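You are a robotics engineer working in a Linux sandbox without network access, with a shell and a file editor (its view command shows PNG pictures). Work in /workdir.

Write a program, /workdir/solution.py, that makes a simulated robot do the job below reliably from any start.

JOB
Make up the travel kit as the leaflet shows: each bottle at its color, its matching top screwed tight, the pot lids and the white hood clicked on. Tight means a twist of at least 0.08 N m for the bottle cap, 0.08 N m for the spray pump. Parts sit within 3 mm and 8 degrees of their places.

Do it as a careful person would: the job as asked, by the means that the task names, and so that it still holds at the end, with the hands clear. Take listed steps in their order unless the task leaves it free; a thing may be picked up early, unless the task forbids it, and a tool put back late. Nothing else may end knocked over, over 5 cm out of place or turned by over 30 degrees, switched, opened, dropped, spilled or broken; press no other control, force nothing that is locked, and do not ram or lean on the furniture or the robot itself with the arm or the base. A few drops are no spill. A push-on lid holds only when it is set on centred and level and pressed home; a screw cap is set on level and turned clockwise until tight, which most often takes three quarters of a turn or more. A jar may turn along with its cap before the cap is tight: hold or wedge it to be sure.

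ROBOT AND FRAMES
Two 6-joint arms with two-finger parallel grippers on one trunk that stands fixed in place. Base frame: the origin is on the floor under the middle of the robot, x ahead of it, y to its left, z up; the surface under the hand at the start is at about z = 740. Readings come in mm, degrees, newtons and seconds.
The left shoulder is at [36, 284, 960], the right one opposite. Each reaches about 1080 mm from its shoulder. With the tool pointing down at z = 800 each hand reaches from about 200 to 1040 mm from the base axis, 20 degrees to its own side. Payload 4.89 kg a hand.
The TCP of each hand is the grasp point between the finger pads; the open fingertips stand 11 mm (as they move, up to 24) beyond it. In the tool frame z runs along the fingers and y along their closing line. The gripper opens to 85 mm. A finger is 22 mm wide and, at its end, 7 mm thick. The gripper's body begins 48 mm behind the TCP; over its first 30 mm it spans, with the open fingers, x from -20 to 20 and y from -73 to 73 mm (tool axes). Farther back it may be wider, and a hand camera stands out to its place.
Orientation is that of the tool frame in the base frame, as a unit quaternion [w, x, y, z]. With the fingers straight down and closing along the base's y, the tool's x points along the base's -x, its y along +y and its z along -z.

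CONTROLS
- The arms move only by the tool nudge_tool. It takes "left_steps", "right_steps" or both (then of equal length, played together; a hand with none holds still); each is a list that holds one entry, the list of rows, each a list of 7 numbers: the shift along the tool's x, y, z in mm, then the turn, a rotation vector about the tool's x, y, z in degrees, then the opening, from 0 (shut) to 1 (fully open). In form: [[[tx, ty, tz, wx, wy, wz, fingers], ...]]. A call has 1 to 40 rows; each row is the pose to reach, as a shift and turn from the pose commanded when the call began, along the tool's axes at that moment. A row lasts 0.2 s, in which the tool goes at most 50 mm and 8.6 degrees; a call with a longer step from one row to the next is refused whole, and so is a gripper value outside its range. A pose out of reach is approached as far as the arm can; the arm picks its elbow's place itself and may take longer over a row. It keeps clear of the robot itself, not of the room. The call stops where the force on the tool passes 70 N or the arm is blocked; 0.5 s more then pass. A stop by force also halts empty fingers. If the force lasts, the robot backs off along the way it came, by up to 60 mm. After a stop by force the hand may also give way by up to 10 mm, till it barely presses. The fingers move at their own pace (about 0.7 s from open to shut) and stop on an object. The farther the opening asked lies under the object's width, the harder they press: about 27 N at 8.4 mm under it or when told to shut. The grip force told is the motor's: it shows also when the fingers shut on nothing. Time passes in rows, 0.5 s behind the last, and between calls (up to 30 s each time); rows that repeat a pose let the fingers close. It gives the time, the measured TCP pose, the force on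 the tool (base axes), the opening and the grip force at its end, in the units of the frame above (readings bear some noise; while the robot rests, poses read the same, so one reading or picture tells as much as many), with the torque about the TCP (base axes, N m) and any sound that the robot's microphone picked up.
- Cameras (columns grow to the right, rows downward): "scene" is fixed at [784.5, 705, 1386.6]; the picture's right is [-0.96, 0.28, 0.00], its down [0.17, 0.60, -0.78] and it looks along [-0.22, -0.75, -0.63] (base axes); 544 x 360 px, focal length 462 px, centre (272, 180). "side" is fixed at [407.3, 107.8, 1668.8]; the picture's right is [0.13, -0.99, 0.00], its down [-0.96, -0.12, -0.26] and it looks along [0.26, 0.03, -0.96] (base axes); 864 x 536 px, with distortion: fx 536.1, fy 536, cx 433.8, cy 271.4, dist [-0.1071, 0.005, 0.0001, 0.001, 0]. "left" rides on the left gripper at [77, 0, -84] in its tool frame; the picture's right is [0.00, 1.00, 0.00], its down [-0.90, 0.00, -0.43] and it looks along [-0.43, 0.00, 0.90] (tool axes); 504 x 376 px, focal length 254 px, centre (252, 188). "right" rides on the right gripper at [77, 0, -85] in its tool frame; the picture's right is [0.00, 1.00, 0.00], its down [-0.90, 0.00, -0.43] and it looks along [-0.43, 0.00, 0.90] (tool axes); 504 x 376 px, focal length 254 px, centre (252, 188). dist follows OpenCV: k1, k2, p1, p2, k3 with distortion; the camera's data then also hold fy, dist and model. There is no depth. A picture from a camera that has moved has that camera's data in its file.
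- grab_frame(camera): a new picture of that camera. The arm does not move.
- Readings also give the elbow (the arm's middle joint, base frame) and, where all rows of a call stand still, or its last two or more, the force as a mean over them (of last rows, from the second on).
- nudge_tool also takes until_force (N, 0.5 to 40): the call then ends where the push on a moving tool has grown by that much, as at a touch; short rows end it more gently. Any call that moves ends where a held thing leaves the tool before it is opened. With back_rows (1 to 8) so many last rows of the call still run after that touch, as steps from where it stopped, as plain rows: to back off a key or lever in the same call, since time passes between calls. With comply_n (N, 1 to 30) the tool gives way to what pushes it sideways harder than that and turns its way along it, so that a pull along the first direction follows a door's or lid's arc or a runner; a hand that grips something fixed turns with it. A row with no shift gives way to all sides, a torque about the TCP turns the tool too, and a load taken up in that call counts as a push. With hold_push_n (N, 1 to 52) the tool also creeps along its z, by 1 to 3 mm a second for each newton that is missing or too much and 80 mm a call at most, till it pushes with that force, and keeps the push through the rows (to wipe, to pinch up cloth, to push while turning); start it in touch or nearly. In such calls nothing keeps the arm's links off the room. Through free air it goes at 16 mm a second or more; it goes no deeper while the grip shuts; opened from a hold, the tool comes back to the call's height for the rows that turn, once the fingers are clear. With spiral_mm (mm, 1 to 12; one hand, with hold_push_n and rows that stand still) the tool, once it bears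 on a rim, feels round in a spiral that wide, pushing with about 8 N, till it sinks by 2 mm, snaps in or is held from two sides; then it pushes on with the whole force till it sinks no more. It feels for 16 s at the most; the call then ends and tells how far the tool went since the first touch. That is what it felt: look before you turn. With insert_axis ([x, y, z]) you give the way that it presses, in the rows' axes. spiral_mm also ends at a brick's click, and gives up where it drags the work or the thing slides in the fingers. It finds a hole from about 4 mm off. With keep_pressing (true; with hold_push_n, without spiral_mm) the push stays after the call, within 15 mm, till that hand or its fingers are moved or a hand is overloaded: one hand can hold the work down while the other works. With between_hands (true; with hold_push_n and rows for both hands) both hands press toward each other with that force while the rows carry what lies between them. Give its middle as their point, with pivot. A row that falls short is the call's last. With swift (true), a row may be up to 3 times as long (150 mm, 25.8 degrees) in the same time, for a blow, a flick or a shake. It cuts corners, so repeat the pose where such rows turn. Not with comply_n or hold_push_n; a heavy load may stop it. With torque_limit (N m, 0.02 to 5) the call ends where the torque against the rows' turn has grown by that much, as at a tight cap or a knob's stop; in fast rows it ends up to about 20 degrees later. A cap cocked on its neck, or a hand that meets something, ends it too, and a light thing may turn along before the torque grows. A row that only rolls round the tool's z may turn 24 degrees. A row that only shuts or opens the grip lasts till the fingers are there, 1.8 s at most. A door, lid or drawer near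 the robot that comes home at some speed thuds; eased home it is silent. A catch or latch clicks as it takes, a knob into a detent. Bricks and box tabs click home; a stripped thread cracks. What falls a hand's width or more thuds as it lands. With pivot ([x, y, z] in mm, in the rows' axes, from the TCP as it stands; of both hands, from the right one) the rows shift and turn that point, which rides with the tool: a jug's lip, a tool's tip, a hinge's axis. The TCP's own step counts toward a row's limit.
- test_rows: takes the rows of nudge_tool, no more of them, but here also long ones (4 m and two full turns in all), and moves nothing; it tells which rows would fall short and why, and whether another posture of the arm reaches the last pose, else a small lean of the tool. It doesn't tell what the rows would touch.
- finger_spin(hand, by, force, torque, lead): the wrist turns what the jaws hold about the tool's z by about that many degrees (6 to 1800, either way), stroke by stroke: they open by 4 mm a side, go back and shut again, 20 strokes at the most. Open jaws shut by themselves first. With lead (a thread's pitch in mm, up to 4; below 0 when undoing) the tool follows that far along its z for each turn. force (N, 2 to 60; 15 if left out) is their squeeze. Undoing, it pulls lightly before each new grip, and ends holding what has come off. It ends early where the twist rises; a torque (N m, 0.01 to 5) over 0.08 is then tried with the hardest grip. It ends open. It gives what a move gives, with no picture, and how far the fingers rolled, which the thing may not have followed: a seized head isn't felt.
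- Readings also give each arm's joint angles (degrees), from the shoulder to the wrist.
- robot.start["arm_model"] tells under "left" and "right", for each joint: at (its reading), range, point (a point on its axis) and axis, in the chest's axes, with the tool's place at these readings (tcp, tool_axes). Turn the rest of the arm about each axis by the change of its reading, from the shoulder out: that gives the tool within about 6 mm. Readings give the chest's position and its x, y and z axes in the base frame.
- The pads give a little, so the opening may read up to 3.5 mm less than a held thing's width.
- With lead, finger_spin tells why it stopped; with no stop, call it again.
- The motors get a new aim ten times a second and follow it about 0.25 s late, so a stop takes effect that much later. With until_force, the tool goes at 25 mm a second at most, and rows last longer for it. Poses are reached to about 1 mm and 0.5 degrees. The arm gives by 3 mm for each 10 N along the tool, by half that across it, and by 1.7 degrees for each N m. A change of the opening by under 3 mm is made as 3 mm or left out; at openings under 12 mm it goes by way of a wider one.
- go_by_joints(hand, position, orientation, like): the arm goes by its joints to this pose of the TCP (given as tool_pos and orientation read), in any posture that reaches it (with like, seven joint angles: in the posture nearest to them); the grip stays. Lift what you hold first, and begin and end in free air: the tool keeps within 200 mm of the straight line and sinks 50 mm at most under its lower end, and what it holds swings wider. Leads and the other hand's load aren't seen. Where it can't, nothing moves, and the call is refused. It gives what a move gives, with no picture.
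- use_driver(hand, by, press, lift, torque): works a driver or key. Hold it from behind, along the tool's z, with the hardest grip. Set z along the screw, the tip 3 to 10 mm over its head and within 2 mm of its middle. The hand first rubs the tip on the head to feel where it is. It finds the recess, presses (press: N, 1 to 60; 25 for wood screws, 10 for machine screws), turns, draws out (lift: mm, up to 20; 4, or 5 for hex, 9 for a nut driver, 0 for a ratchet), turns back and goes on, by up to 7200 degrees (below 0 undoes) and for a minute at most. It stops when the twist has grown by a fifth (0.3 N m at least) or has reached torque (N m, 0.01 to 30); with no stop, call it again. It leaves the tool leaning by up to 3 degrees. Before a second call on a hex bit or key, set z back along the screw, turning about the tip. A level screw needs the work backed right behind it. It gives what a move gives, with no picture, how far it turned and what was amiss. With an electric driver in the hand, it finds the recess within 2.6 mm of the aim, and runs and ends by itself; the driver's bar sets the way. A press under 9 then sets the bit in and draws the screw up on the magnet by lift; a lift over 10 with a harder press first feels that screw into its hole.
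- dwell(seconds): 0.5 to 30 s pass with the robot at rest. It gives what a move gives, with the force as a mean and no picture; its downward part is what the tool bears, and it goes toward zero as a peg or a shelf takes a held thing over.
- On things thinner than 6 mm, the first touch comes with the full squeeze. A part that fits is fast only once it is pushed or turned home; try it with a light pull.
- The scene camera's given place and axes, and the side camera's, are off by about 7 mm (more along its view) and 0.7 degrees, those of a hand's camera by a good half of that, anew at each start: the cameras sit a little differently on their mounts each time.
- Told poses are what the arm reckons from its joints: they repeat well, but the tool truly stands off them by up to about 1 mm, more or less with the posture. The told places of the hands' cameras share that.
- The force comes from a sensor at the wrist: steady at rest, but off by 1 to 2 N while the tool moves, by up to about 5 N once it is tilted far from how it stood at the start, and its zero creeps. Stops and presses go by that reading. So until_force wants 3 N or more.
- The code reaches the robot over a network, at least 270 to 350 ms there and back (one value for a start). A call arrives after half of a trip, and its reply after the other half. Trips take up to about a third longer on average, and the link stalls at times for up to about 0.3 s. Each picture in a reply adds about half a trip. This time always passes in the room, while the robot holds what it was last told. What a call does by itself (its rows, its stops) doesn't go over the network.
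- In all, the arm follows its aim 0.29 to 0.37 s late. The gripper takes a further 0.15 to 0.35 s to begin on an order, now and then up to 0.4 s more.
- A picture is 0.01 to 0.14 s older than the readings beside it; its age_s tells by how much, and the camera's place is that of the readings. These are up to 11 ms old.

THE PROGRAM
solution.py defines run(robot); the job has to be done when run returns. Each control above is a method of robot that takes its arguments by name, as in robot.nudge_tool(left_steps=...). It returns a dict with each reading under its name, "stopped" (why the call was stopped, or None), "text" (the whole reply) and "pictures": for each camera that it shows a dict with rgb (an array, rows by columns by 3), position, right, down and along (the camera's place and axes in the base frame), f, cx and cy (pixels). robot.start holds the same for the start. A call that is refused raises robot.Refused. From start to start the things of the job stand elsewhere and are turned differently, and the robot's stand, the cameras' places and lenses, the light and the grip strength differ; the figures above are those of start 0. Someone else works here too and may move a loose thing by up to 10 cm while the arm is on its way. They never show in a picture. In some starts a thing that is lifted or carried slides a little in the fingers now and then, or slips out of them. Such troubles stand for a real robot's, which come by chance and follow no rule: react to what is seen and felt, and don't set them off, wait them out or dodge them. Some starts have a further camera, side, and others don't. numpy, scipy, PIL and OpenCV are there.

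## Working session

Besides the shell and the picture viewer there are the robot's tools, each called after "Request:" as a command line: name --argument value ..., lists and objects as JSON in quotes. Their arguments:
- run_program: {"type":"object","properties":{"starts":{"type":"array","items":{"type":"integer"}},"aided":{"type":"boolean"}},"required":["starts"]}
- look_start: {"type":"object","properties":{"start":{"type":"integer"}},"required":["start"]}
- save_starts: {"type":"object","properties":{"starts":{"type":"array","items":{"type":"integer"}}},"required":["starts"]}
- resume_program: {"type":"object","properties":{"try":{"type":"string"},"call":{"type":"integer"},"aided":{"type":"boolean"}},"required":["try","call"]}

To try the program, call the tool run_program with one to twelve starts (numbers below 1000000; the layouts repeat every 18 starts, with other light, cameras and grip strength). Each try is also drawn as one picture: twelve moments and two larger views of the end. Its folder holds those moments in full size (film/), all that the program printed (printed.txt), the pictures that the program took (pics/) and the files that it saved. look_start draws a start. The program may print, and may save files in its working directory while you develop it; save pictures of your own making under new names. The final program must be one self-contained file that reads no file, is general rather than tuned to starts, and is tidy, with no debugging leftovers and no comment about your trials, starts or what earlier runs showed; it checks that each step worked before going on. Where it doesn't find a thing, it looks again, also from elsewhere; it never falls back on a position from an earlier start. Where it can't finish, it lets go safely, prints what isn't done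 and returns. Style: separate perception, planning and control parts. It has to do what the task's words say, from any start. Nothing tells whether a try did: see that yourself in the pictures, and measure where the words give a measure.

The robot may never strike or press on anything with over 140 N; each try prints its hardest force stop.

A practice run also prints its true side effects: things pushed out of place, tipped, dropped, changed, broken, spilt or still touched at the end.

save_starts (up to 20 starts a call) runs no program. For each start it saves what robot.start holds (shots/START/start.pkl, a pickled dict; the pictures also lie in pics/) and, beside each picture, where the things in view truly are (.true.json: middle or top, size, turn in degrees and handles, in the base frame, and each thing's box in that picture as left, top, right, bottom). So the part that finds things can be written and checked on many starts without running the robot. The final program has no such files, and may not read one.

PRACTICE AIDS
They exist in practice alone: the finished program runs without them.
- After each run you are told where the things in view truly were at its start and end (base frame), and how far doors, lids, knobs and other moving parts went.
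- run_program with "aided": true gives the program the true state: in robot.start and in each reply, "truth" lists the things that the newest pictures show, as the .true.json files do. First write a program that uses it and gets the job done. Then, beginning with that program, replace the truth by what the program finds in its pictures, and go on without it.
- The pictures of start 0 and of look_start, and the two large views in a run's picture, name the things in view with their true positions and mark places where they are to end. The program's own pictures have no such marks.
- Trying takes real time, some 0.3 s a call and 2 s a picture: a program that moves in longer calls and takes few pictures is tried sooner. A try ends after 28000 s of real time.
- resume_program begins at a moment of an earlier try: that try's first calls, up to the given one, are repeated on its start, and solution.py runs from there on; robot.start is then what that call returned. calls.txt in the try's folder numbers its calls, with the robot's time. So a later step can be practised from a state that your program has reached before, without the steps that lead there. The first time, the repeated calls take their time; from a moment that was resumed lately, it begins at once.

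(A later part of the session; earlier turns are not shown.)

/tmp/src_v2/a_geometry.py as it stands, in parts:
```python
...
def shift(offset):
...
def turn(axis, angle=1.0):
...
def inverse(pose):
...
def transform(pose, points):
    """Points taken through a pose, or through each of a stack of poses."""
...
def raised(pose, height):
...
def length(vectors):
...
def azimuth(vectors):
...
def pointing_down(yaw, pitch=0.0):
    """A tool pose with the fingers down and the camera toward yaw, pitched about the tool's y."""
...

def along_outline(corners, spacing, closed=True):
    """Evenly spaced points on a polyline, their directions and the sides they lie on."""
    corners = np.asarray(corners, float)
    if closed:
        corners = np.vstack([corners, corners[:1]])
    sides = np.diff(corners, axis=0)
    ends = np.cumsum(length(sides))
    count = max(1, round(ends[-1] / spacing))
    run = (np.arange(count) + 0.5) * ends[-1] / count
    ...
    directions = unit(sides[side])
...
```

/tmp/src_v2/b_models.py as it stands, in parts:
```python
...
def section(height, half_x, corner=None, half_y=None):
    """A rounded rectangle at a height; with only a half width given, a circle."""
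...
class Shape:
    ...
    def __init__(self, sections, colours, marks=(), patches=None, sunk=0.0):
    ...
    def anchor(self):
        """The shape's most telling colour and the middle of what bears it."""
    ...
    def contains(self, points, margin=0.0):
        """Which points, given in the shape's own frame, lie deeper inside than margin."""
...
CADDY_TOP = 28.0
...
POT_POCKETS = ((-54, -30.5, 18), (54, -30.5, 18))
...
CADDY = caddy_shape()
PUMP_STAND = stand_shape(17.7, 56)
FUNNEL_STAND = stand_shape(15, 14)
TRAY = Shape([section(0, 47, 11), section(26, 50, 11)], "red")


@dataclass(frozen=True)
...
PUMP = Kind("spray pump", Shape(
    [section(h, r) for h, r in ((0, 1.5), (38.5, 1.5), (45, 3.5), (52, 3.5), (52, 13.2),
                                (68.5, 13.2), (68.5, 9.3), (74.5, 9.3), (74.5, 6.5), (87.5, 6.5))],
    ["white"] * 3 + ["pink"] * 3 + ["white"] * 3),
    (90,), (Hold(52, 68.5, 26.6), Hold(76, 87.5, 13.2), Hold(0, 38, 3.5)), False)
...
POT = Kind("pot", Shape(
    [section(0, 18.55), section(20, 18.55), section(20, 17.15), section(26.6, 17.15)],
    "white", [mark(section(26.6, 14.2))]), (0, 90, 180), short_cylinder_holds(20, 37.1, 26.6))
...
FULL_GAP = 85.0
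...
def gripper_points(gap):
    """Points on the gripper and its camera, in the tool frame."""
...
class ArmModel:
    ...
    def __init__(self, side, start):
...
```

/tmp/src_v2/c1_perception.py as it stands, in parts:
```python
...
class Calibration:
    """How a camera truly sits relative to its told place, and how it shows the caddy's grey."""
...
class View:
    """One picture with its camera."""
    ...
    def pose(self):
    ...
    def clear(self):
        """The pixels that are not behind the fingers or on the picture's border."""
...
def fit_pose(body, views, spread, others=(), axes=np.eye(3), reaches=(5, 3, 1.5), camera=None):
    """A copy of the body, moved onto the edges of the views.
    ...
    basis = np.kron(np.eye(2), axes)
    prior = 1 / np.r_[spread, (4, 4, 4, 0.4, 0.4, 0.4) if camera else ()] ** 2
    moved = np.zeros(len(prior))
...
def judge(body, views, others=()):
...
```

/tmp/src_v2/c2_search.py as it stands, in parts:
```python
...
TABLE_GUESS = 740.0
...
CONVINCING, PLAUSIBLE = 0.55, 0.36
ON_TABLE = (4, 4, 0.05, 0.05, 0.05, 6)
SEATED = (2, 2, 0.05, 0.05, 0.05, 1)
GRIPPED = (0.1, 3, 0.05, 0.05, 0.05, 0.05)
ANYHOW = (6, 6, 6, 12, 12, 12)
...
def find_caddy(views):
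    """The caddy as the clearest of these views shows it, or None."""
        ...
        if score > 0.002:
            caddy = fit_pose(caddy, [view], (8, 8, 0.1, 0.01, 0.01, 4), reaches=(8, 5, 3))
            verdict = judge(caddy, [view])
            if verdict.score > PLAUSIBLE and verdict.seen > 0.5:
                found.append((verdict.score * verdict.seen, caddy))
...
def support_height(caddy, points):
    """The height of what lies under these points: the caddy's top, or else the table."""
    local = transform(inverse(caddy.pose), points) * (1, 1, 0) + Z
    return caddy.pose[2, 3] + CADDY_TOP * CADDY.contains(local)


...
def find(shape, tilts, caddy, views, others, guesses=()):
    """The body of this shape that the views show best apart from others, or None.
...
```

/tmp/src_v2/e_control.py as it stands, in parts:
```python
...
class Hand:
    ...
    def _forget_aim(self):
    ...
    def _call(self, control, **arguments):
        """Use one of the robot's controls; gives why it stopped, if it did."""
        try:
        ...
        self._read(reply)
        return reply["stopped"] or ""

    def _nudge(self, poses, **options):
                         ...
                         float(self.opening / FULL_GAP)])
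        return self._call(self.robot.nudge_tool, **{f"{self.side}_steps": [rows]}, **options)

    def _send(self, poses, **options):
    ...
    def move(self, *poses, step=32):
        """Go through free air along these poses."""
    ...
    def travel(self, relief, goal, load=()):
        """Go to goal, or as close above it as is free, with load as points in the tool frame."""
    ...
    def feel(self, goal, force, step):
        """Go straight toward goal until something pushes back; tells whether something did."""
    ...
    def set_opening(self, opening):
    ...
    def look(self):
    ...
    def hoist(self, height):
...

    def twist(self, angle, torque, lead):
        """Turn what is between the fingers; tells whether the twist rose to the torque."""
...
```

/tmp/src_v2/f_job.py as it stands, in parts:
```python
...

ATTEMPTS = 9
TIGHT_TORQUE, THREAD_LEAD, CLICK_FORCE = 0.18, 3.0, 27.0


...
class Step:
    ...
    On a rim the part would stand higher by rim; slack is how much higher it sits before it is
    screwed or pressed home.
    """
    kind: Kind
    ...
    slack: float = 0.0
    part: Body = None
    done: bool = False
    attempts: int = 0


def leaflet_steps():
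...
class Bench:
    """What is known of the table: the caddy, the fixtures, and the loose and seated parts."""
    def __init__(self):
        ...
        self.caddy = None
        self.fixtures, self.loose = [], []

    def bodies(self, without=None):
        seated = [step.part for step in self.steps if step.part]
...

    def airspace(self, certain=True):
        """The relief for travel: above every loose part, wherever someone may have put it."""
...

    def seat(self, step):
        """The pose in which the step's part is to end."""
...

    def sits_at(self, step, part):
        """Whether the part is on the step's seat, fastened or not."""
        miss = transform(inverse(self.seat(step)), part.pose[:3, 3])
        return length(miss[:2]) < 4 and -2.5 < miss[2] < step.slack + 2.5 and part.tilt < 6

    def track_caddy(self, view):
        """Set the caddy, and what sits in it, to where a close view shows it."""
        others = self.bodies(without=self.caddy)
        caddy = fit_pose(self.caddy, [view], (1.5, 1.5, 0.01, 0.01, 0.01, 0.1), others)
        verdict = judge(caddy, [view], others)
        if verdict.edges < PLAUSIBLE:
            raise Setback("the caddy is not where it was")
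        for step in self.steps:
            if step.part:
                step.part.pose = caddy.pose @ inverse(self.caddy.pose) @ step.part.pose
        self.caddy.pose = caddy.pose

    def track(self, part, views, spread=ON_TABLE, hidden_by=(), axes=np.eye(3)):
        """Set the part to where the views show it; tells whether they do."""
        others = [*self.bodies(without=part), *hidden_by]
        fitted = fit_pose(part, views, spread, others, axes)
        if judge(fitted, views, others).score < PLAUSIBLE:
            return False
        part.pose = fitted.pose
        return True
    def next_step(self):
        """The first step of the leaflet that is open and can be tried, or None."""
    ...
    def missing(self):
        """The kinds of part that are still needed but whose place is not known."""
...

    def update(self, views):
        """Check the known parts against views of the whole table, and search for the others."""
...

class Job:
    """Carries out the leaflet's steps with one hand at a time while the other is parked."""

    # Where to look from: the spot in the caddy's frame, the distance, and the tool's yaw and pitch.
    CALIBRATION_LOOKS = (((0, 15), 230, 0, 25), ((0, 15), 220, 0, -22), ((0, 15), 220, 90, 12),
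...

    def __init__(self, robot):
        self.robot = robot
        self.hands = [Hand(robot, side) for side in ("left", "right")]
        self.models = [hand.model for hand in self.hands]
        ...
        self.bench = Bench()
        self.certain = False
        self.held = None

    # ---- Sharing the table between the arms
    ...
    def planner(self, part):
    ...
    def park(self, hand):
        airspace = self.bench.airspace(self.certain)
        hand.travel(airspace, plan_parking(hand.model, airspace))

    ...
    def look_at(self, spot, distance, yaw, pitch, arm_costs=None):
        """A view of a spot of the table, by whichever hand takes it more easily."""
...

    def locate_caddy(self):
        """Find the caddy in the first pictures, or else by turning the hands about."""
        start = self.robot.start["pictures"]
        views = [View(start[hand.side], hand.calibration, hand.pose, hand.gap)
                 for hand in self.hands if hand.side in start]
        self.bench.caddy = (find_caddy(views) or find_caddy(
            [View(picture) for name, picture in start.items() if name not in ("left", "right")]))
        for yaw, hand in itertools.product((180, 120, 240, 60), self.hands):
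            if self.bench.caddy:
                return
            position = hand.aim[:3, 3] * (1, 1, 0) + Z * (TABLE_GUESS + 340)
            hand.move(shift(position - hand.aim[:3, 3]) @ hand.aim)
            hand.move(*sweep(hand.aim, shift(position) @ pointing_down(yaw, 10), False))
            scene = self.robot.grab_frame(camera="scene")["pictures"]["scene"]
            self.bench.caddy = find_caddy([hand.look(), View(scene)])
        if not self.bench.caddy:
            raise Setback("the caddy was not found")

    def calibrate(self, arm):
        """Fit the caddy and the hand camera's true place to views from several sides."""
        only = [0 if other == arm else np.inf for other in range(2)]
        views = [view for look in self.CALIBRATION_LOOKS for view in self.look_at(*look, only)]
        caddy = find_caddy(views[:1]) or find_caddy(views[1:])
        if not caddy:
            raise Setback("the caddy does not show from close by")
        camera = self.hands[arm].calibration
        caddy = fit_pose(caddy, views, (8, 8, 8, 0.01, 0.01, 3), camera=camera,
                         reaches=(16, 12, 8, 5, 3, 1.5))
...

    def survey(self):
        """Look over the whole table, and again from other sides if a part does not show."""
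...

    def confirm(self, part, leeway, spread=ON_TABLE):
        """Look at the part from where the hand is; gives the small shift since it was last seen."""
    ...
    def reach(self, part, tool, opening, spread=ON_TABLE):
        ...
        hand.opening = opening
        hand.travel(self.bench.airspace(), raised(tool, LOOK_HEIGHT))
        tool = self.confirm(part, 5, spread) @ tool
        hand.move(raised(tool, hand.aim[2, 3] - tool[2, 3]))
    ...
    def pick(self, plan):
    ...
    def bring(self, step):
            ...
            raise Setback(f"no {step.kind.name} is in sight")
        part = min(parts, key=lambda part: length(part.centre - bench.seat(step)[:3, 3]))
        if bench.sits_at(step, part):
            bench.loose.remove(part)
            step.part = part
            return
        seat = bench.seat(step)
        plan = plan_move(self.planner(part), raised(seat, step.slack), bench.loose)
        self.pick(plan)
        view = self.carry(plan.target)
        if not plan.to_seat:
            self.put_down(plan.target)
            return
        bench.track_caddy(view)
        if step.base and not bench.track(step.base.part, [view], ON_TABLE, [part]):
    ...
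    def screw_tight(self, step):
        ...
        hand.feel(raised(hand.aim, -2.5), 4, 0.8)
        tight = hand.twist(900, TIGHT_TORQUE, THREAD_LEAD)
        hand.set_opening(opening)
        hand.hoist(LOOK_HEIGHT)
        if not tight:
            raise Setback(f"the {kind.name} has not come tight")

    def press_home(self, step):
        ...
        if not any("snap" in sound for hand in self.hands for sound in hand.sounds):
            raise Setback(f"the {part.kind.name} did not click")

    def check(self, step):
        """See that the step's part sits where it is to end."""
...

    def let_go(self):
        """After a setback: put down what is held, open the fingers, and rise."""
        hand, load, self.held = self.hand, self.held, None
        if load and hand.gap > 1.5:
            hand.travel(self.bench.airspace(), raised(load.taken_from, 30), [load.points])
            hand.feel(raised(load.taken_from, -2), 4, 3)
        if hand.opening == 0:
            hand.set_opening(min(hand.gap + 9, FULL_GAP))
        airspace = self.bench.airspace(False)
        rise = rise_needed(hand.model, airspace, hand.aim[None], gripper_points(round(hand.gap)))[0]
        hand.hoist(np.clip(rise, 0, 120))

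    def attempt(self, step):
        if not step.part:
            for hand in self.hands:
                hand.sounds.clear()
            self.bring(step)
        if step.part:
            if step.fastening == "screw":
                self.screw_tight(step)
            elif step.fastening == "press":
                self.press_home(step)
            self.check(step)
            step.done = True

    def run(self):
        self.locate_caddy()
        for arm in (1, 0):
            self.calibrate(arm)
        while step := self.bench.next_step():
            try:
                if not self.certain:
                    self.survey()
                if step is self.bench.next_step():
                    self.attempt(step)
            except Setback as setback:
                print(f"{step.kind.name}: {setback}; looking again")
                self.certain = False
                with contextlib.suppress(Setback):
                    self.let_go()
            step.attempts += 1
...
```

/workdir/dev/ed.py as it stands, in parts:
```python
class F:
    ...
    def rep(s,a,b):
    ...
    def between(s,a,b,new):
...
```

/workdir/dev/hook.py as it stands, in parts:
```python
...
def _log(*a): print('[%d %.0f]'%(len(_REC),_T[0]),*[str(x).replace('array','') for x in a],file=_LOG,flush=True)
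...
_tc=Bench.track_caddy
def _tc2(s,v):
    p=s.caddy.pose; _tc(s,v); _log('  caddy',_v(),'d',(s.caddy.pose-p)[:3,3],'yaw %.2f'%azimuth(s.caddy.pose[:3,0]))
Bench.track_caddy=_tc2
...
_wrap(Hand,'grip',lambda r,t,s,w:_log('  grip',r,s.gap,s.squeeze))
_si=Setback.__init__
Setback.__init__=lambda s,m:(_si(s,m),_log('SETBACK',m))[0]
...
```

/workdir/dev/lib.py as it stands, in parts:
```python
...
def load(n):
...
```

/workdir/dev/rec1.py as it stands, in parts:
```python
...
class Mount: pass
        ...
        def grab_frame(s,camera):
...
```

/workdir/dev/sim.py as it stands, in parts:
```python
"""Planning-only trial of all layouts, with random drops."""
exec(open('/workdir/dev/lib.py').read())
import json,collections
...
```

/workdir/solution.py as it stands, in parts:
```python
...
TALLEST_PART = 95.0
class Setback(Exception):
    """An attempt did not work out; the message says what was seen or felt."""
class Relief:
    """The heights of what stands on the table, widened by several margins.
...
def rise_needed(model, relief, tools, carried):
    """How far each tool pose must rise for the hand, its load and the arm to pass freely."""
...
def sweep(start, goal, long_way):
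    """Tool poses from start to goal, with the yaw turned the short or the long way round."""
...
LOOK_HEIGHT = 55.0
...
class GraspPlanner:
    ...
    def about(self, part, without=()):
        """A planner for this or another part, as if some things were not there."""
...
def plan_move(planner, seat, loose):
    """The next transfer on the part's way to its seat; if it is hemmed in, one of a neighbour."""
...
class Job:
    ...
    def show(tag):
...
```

View /tmp/m.png

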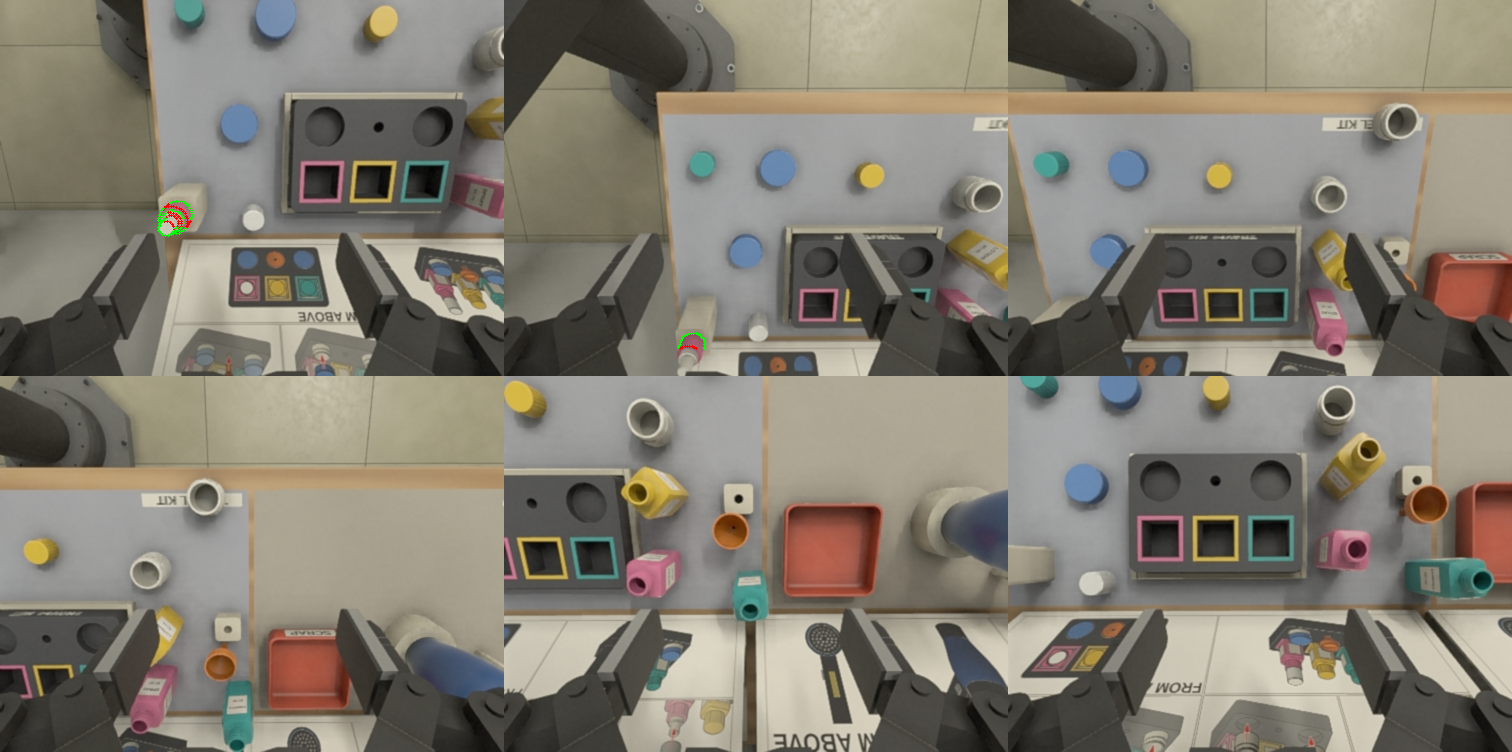

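```bash
cd /workdir; cat > /tmp/e.py <<'E'
import sys; sys.path.insert(0,'/workdir/dev')
from ed import F
with F('a_geometry.py') as f:
    f.between('def along_outline(','    sides = np.diff','''def along_outline(corners, spacing):
    """Evenly spaced points on a closed polyline, their directions and the sides they lie on."""
    corners = np.array([*corners, corners[0]], float)
''')
with F('c1_perception.py') as f:
    f.rep('(4, 4, 4, 0.4, 0.4, 0.4) if camera','(4, 4, 7, 0.4, 0.4, 0.4) if camera')
with F('c2_search.py') as f:
    f.rep('''            caddy = fit_pose(caddy, [view], (8, 8, 0.1, 0.01, 0.01, 4), reaches=(8, 5, 3))
            verdict = judge(caddy, [view])
''','''            caddy = fit_pose(caddy, [view], (8, 8, 12, 0.5, 0.5, 4), reaches=(12, 8, 5, 3))
            verdict = judge(caddy, [view])
            caddy.pose = (shift((*caddy.pose[:2, 3], TABLE_GUESS))
                          @ turn(Z, azimuth(caddy.pose[:3, 0])))
''')
    f.rep('''ON_TABLE = (4, 4, 0.05, 0.05, 0.05, 6)
SEATED = (2, 2, 0.05, 0.05, 0.05, 1)
''','''
# How far a fit may shift a body along x, y and z, and turn it about them.
ON_TABLE = (4, 4, 0.05, 0.05, 0.05, 6)
SEATED = (2, 2, 0.05, 0.05, 0.05, 1)
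UPRIGHT = (2, 2, 4, 0.05, 0.05, 1)
''')
    f.rep('''    """The height of what lies under these points: the caddy's top, or else the table."""
    local = transform(inverse(caddy.pose), points) * (1, 1, 0) + Z
    return caddy.pose[2, 3] + CADDY_TOP * CADDY.contains(local)
''','''    """The height of what lies under these points: a pot's pocket, the caddy or the table."""
    local = transform(inverse(caddy.pose), points) * (1, 1, 0) + Z
    heights = CADDY_TOP * CADDY.contains(local)
    for x, y, floor in POT_POCKETS:
        heights[length(local[:, :2] - (x, y)) < 10] = floor
    return caddy.pose[2, 3] + heights
''')
with F('e_control.py') as f:
    f.rep('''gives why it stopped, if it did."""''','''gives its reply."""''')
    f.rep('''        return reply["stopped"] or ""
''','''        return reply
''')
    f.rep('''        return self._call(self.robot.nudge_tool, **{f"{self.side}_steps": [rows]}, **options)
''','''        options[f"{self.side}_steps"] = [rows]
        return self._call(self.robot.nudge_tool, **options)["stopped"]
''')
    f.between('    def twist(','','''    def twist(self, angle, **options):
        """Turn what is between the fingers; gives how far, and whether the torque was reached."""
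        reply = self._call(self.robot.finger_spin, hand=self.side, by=angle, force=20, **options)
        self._forget_aim()
        self.opening = self.gap
        return abs(reply["fingers rolled"]), "torque asked" in (reply["stopped"] or "")
''')
with F('f_job.py') as f:
    f.rep('''ATTEMPTS = 9
TIGHT_TORQUE, THREAD_LEAD, CLICK_FORCE = 0.18, 3.0, 27.0
''','''ATTEMPTS = 10
TIGHT_TORQUE, THREAD_LEAD, LEAST_TURN = 0.18, 3.0, 180.0
CLICK_FORCE = 27.0
''')
    f.rep('''    screwed or pressed home.
''','''    screwed or pressed home. part is the part once it is there, turned how far it has been screwed.
''')
    f.rep('''    part: Body = None
    done: bool = False
''','''    part: Body = None
    turned: float = 0.0
    fastened: bool = False
    done: bool = False
''')
    f.rep('''        self.fixtures, self.loose = [], []
''','''        self.fixtures, self.loose = [], []
        self.surveyed = self.all_found = False
''')
    f.between('    def airspace(','    def seat(','''    def airspace(self):
        """The relief for travel: above every loose part, wherever someone may have put it."""
        heights = [part.shape.height for part in self.loose if part.kind is not PUMP]
        heights.append(POT.shape.height if self.surveyed and self.all_found else TALLEST_PART)
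        return Relief(self.caddy.pose, self.bodies(), max(heights) + 8)

''')
    f.between('    def sits_at(','    def track(','''    def sits_at(self, step, part):
        """Whether the part is on the step's seat, as far down as it should be by now."""
        miss = transform(inverse(self.seat(step)), part.pose[:3, 3])
        highest = 2.5 if step.fastened else step.slack + 2.5
        return length(miss[:2]) < 4 and -2.5 < miss[2] < highest and part.tilt < 6

    def unseat(self, step):
        """Count the step's part as loose again, so that it is taken off and set on anew."""
        self.loose.append(step.part)
        step.part = None

    def track_caddy(self, view, held):
        """Set the caddy, and what sits in it, to where a close view shows it."""
        others = [*self.bodies(without=self.caddy), held]
        caddy = fit_pose(self.caddy, [view], (1.5, 1.5, 0.01, 0.01, 0.01, 0.1), others)
        verdict = judge(caddy, [view], others)
        if verdict.seen and verdict.edges < PLAUSIBLE:
            raise Setback("the caddy is not where it was")
        for step in self.steps:
            if step.part:
                step.part.pose = caddy.pose @ inverse(self.caddy.pose) @ step.part.pose
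        self.caddy.pose = caddy.pose

''')
    f.rep('''    def track(self, part, views, spread=ON_TABLE, hidden_by=(), axes=np.eye(3)):
''','''    def track(self, part, views, spread=ON_TABLE, hidden_by=(), axes=np.eye(3), least=PLAUSIBLE):
''')
    f.rep('''others).score < PLAUSIBLE:
            return False''','''others).score < least:
            return False''')
    f.between('    def update(','class Job:','''    def inspect(self, views):
        """Measure the topmost seated parts, and reopen the steps of those that are out of place."""
        covered = [step.base for step in self.steps if step.part]
        for step in self.steps:
            if step.part and step not in covered:
                others = self.bodies(without=step.part)
                fitted = fit_pose(step.part, views, UPRIGHT, others)
                verdict = judge(fitted, views, others)
                if verdict.seen > 1 and (verdict.score < PLAUSIBLE
                                         or not self.sits_at(step, fitted)):
                    step.part, step.done, self.surveyed = None, False, False

    def update(self, views):
        """Check the known parts against views of the whole table, and search for the others."""
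        self.loose = [part for part in self.loose if self.track(part, views, least=CONVINCING)]
        self.inspect(views)
        for kind in self.missing():
            if kind.shape.anchor[0] != "white" and kind is not PUMP:
                self._search(kind, views)
        for shape in FIXTURES:
            if not self._fixture(shape):
                fixture = find(shape, (0,), self.caddy, views, self.bodies(without=self.caddy))
                self.fixtures += [fixture] if fixture else []
        for kind in sorted(self.missing(), key=lambda kind: -kind.shape.radius):
            self._search(kind, views)
        self.all_found = bool(self._fixture(PUMP_STAND)) and not self.missing()

    def _fixture(self, shape):
        return next((fixture for fixture in self.fixtures if fixture.shape is shape), None)

    def _search(self, kind, views):
        """Find one more part of this kind, be it on a seat, in its stand or anywhere."""
        steps = [step for step in self.steps
                 if step.kind is kind and not step.part and (not step.base or step.base.part)]
        guesses = [raised(self.seat(step), rise) for step in steps
                   for rise in (0, step.slack, step.rim)]
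        if kind is PUMP and self._fixture(PUMP_STAND):
            guesses.append(raised(self._fixture(PUMP_STAND).pose, 4))
        part = find(kind.shape, kind.tilts, self.caddy, views, self.bodies(without=self.caddy),
                    guesses)
        if part:
            part.kind = kind
            if step := next((step for step in steps if self.sits_at(step, part)), None):
                step.part = part
            else:
                self.loose.append(part)


''')
    f.between('    # Where to look from','    def __init__(self, robot):\n        self.robot = robot\n        self.hands','''    # Where to look from: the spot in the caddy's frame, the distance, the tool's yaw and pitch.
    CALIBRATION_LOOKS = (((0, 15), 230, 0, 25), ((0, 15), 220, 0, -22), ((0, 15), 220, 90, 12),
                         ((-120, -10), 250, 0, 8), ((0, 15), 220, -90, 12), ((120, -10), 250, 0, 8))
    SURVEY_LOOKS = (((140, 0), 270, 0, 12), ((130, -130), 270, 0, 12), ((-40, -130), 270, 0, 12),
                    ((-230, -130), 270, 0, 12), ((-220, 0), 270, 0, 12), ((-40, 10), 260, 0, 25))
    SECOND_LOOKS = (((140, 20), 230, 70, 12), ((130, -150), 230, -70, 0), ((0, 30), 230, 70, 12),
                    ((-80, -150), 230, 70, 0), ((-290, -120), 250, -70, 12),
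                    ((-200, 30), 230, 70, 12))
    FINAL_LOOKS = (((0, 0), 230, 55, -22), ((0, 0), 230, 0, -22), ((0, 0), 230, -55, -22))

''')
    f.rep('''        self.certain = False
        self.held = None
''','''        self.held = None
''')
    f.rep('self.bench.airspace(self.certain)\n        hand.travel(airspace, plan_parking','self.bench.airspace()\n        hand.travel(airspace, plan_parking')
    f.rep('self.bench.airspace(self.certain)','self.bench.airspace()')
    f.between('    def locate_caddy(','    def calibrate(','''    def locate_caddy(self):
        """Find the caddy from where the hands are, or else by turning them about."""
        def spot(hands):
            scene = self.robot.grab_frame(camera="scene")["pictures"]["scene"]
            return find_caddy([hand.look() for hand in hands]) or find_caddy([View(scene)])

        caddy = spot(self.hands)
        for yaw, hand in itertools.product((180, 120, 240, 60), self.hands):
            if not caddy:
                position = hand.aim[:3, 3] * (1, 1, 0) + Z * (TABLE_GUESS + 340)
                hand.hoist(position[2] - hand.aim[2, 3])
                hand.move(*sweep(hand.aim, shift(position) @ pointing_down(yaw, 10), False))
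                caddy = spot([hand])
        if not caddy:
            raise Setback("the caddy was not found")
        self.bench.caddy = caddy

''')
    f.between('    def survey(','    def confirm(','''    def get_bearings(self):
        """Find the caddy and calibrate both hand cameras on it; tells whether that worked."""
        for _ in range(3):
            try:
                self.locate_caddy()
                for arm in (1, 0):
                    self.calibrate(arm)
                return True
            except Setback as setback:
                print(f"Setting up: {setback}")
        return False

    def views_from(self, looks, extra_yaw=0):
        return [view for spot, distance, yaw, pitch in looks
                for view in self.look_at(spot, distance, yaw + extra_yaw, pitch)]

    def survey(self, attempts):
        """Look over the whole table, and again from ever other sides if a part does not show."""
        self.bench.surveyed = False
        views = self.views_from(self.SURVEY_LOOKS)
        self.bench.update(views)
        if not self.bench.all_found:
            self.bench.update(views + self.views_from(self.SECOND_LOOKS, -45 * (attempts % 4)))
        self.bench.surveyed = True

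''')
    f.rep('''        views = [view for look in self.CALIBRATION_LOOKS for view in self.look_at(*look, only)]
''','''        camera = self.hands[arm].calibration = Calibration()
        views = [view for look in self.CALIBRATION_LOOKS for view in self.look_at(*look, only)]
''')
    f.rep('''        camera = self.hands[arm].calibration
''','')
    f.rep('''            self.certain = False

    def bring''','''            self.bench.surveyed = False

    def bring''')
    f.rep('''        part = min(parts, key=lambda part: length(part.centre - bench.seat(step)[:3, 3]))
        if bench.sits_at(step, part):
            bench.loose.remove(part)
            step.part = part
            return
        seat = bench.seat(step)
        plan = plan_move(self.planner(part), raised(seat, step.slack), bench.loose)
        self.pick(plan)
''','''        seat = bench.seat(step)
        part = min(parts, key=lambda part: length(part.centre - seat[:3, 3]))
        plan = plan_move(self.planner(part), raised(seat, step.slack), bench.loose)
        step.turned, step.fastened = 0.0, False
        for hand in self.hands:
            hand.sounds.clear()
        self.pick(plan)
''')
    f.rep('bench.track_caddy(view)','bench.track_caddy(view, part)')
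    f.rep('''        tight = hand.twist(900, TIGHT_TORQUE, THREAD_LEAD)
        hand.set_opening(opening)
        hand.hoist(LOOK_HEIGHT)
        if not tight:
''','''        angle, tight = hand.twist(900, torque=TIGHT_TORQUE, lead=THREAD_LEAD)
        step.turned += angle
        cocked = tight and step.turned < LEAST_TURN
        if cocked:
            hand.twist(-step.turned - 90)
        hand.set_opening(opening)
        hand.hoist(LOOK_HEIGHT)
        if cocked:
            self.bench.unseat(step)
            raise Setback(f"the {kind.name} jammed before it was screwed down")
        if not tight:
''')
    f.rep('''            raise Setback(f"the {part.kind.name} did not click")''','''            self.bench.unseat(step)
            raise Setback(f"the {part.kind.name} did not click")''')
    f.between('    def let_go(','','''    def let_go(self):
        """After a setback: put back what is still held, open the fingers, and rise."""
        hand, load, self.held = self.hand, self.held, None
        airspace = self.bench.airspace()
        if load:
            with contextlib.suppress(Setback):
                hand.set_opening(0.0)
                if hand.gap > 1.5:
                    hand.travel(airspace, raised(load.taken_from, LOOK_HEIGHT), [load.points])
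                    hand.feel(raised(load.taken_from, -2), 4, 3)
        if hand.opening == 0:
            hand.set_opening(min(hand.gap + 9, FULL_GAP))
        rise = rise_needed(hand.model, airspace, hand.aim[None], gripper_points(round(hand.gap)))
        hand.hoist(np.clip(rise[0], 0, 120))

    def attempt(self, step):
        """Look over the table if that is due, and take the step as far as one move of a part goes."""
        if not self.bench.surveyed:
            self.survey(step.attempts)
            if step is not self.bench.next_step():
                return
        if not step.part:
            self.bring(step)
        if step.part:
            if step.fastening and not step.fastened:
                (self.screw_tight if step.fastening == "screw" else self.press_home)(step)
                step.fastened = True
            self.check(step)
            step.done = True
        if not self.bench.next_step():
            self.bench.inspect(self.views_from(self.FINAL_LOOKS))

    def run(self):
        if not self.get_bearings():
            return
        while step := self.bench.next_step():
            try:
                self.attempt(step)
            except Setback as setback:
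                print(f"{step.kind.name}: {setback}")
                self.bench.surveyed = False
                with contextlib.suppress(Setback):
                    self.let_go()
            step.attempts += 1
        with contextlib.suppress(Setback):
            self.park(self.hand)


def run(robot):
    job = Job(robot)
    job.run()
    undone = [step.kind.name for step in job.bench.steps if not step.done]
    print(f"Not done: {', '.join(undone)}" if undone else "The travel kit is made up.")
''')
with F('b_models.py') as f:
    f.rep('''section(26, 50, 11)], "red")
''','''section(26, 50, 11)], "red")
FIXTURES = (TRAY, PUMP_STAND, FUNNEL_STAND)
''')
t=open('/workdir/dev/hook.py').read()
t=t.replace('def _tc2(s,v):\n    p=s.caddy.pose; _tc(s,v);','def _tc2(s,v,h):\n    p=s.caddy.pose; _tc(s,v,h);')
t=t.replace("_si=Setback.__init__","""_insp=Bench.inspect
def _insp2(s,views):
    out=[]
    for st in s.steps:
        if st.part and st not in [q.base for q in s.steps if q.part]:
            o=s.bodies(st.part); f=fit_pose(st.part,views,UPRIGHT,o); v=judge(f,views,o)
            out.append('%s %s %.2f s%.1f'%(st.kind.name,transform(inverse(s.seat(st)),f.pose[:3,3]),v.score,v.seen))
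    if out: _log('inspect','; '.join(out))
    _insp(s,views)
Bench.inspect=_insp2
_si=Setback.__init__""")
open('/workdir/dev/hook.py','w').write(t)
E
python3 /tmp/e.py; python3 dev/build.py dev/hook.py; grep -n "certain" src/*.py; python3 -c "import ast;ast.parse(open('solution.py').read())"; cat > dev/rep.py <<'E'
"""Short report on the runs whose folder names start with the argument."""
import sys,glob,re
for d in sorted(glob.glob(f'/workdir/runs/{sys.argv[1]}_*')):
    try: L=open(d+'/log.txt').read().split('\n')
    except FileNotFoundError: continue
    print('==',d.split('/')[-1],L[-2].split(']')[0],open(d+'/printed.txt').read().strip().split('\n')[-2:])
    for l in L:
        if 'survey' in l[:20]:
            sc=[(float(x.split(' MISSING')[0].split()[-1]),x.split('[')[0].strip()[-14:]) for x in l.split(' ',5)[5].split('; ') if ' t' in x]
            print('  ',' '.join(l.split()[:6]),'min',min(sc) if sc else '',l[l.index('MISSING'):])
        elif re.search('SETBACK|STAGE|seek|DROP|thud|crack',l): print('  ',l[:130])
    ins=[l for l in L if 'inspect' in l[:22]]
    if ins and len(sys.argv)>2: print('  ',re.sub(r'\s+',' ',ins[-1]))
E
```

```text
(no output)
```

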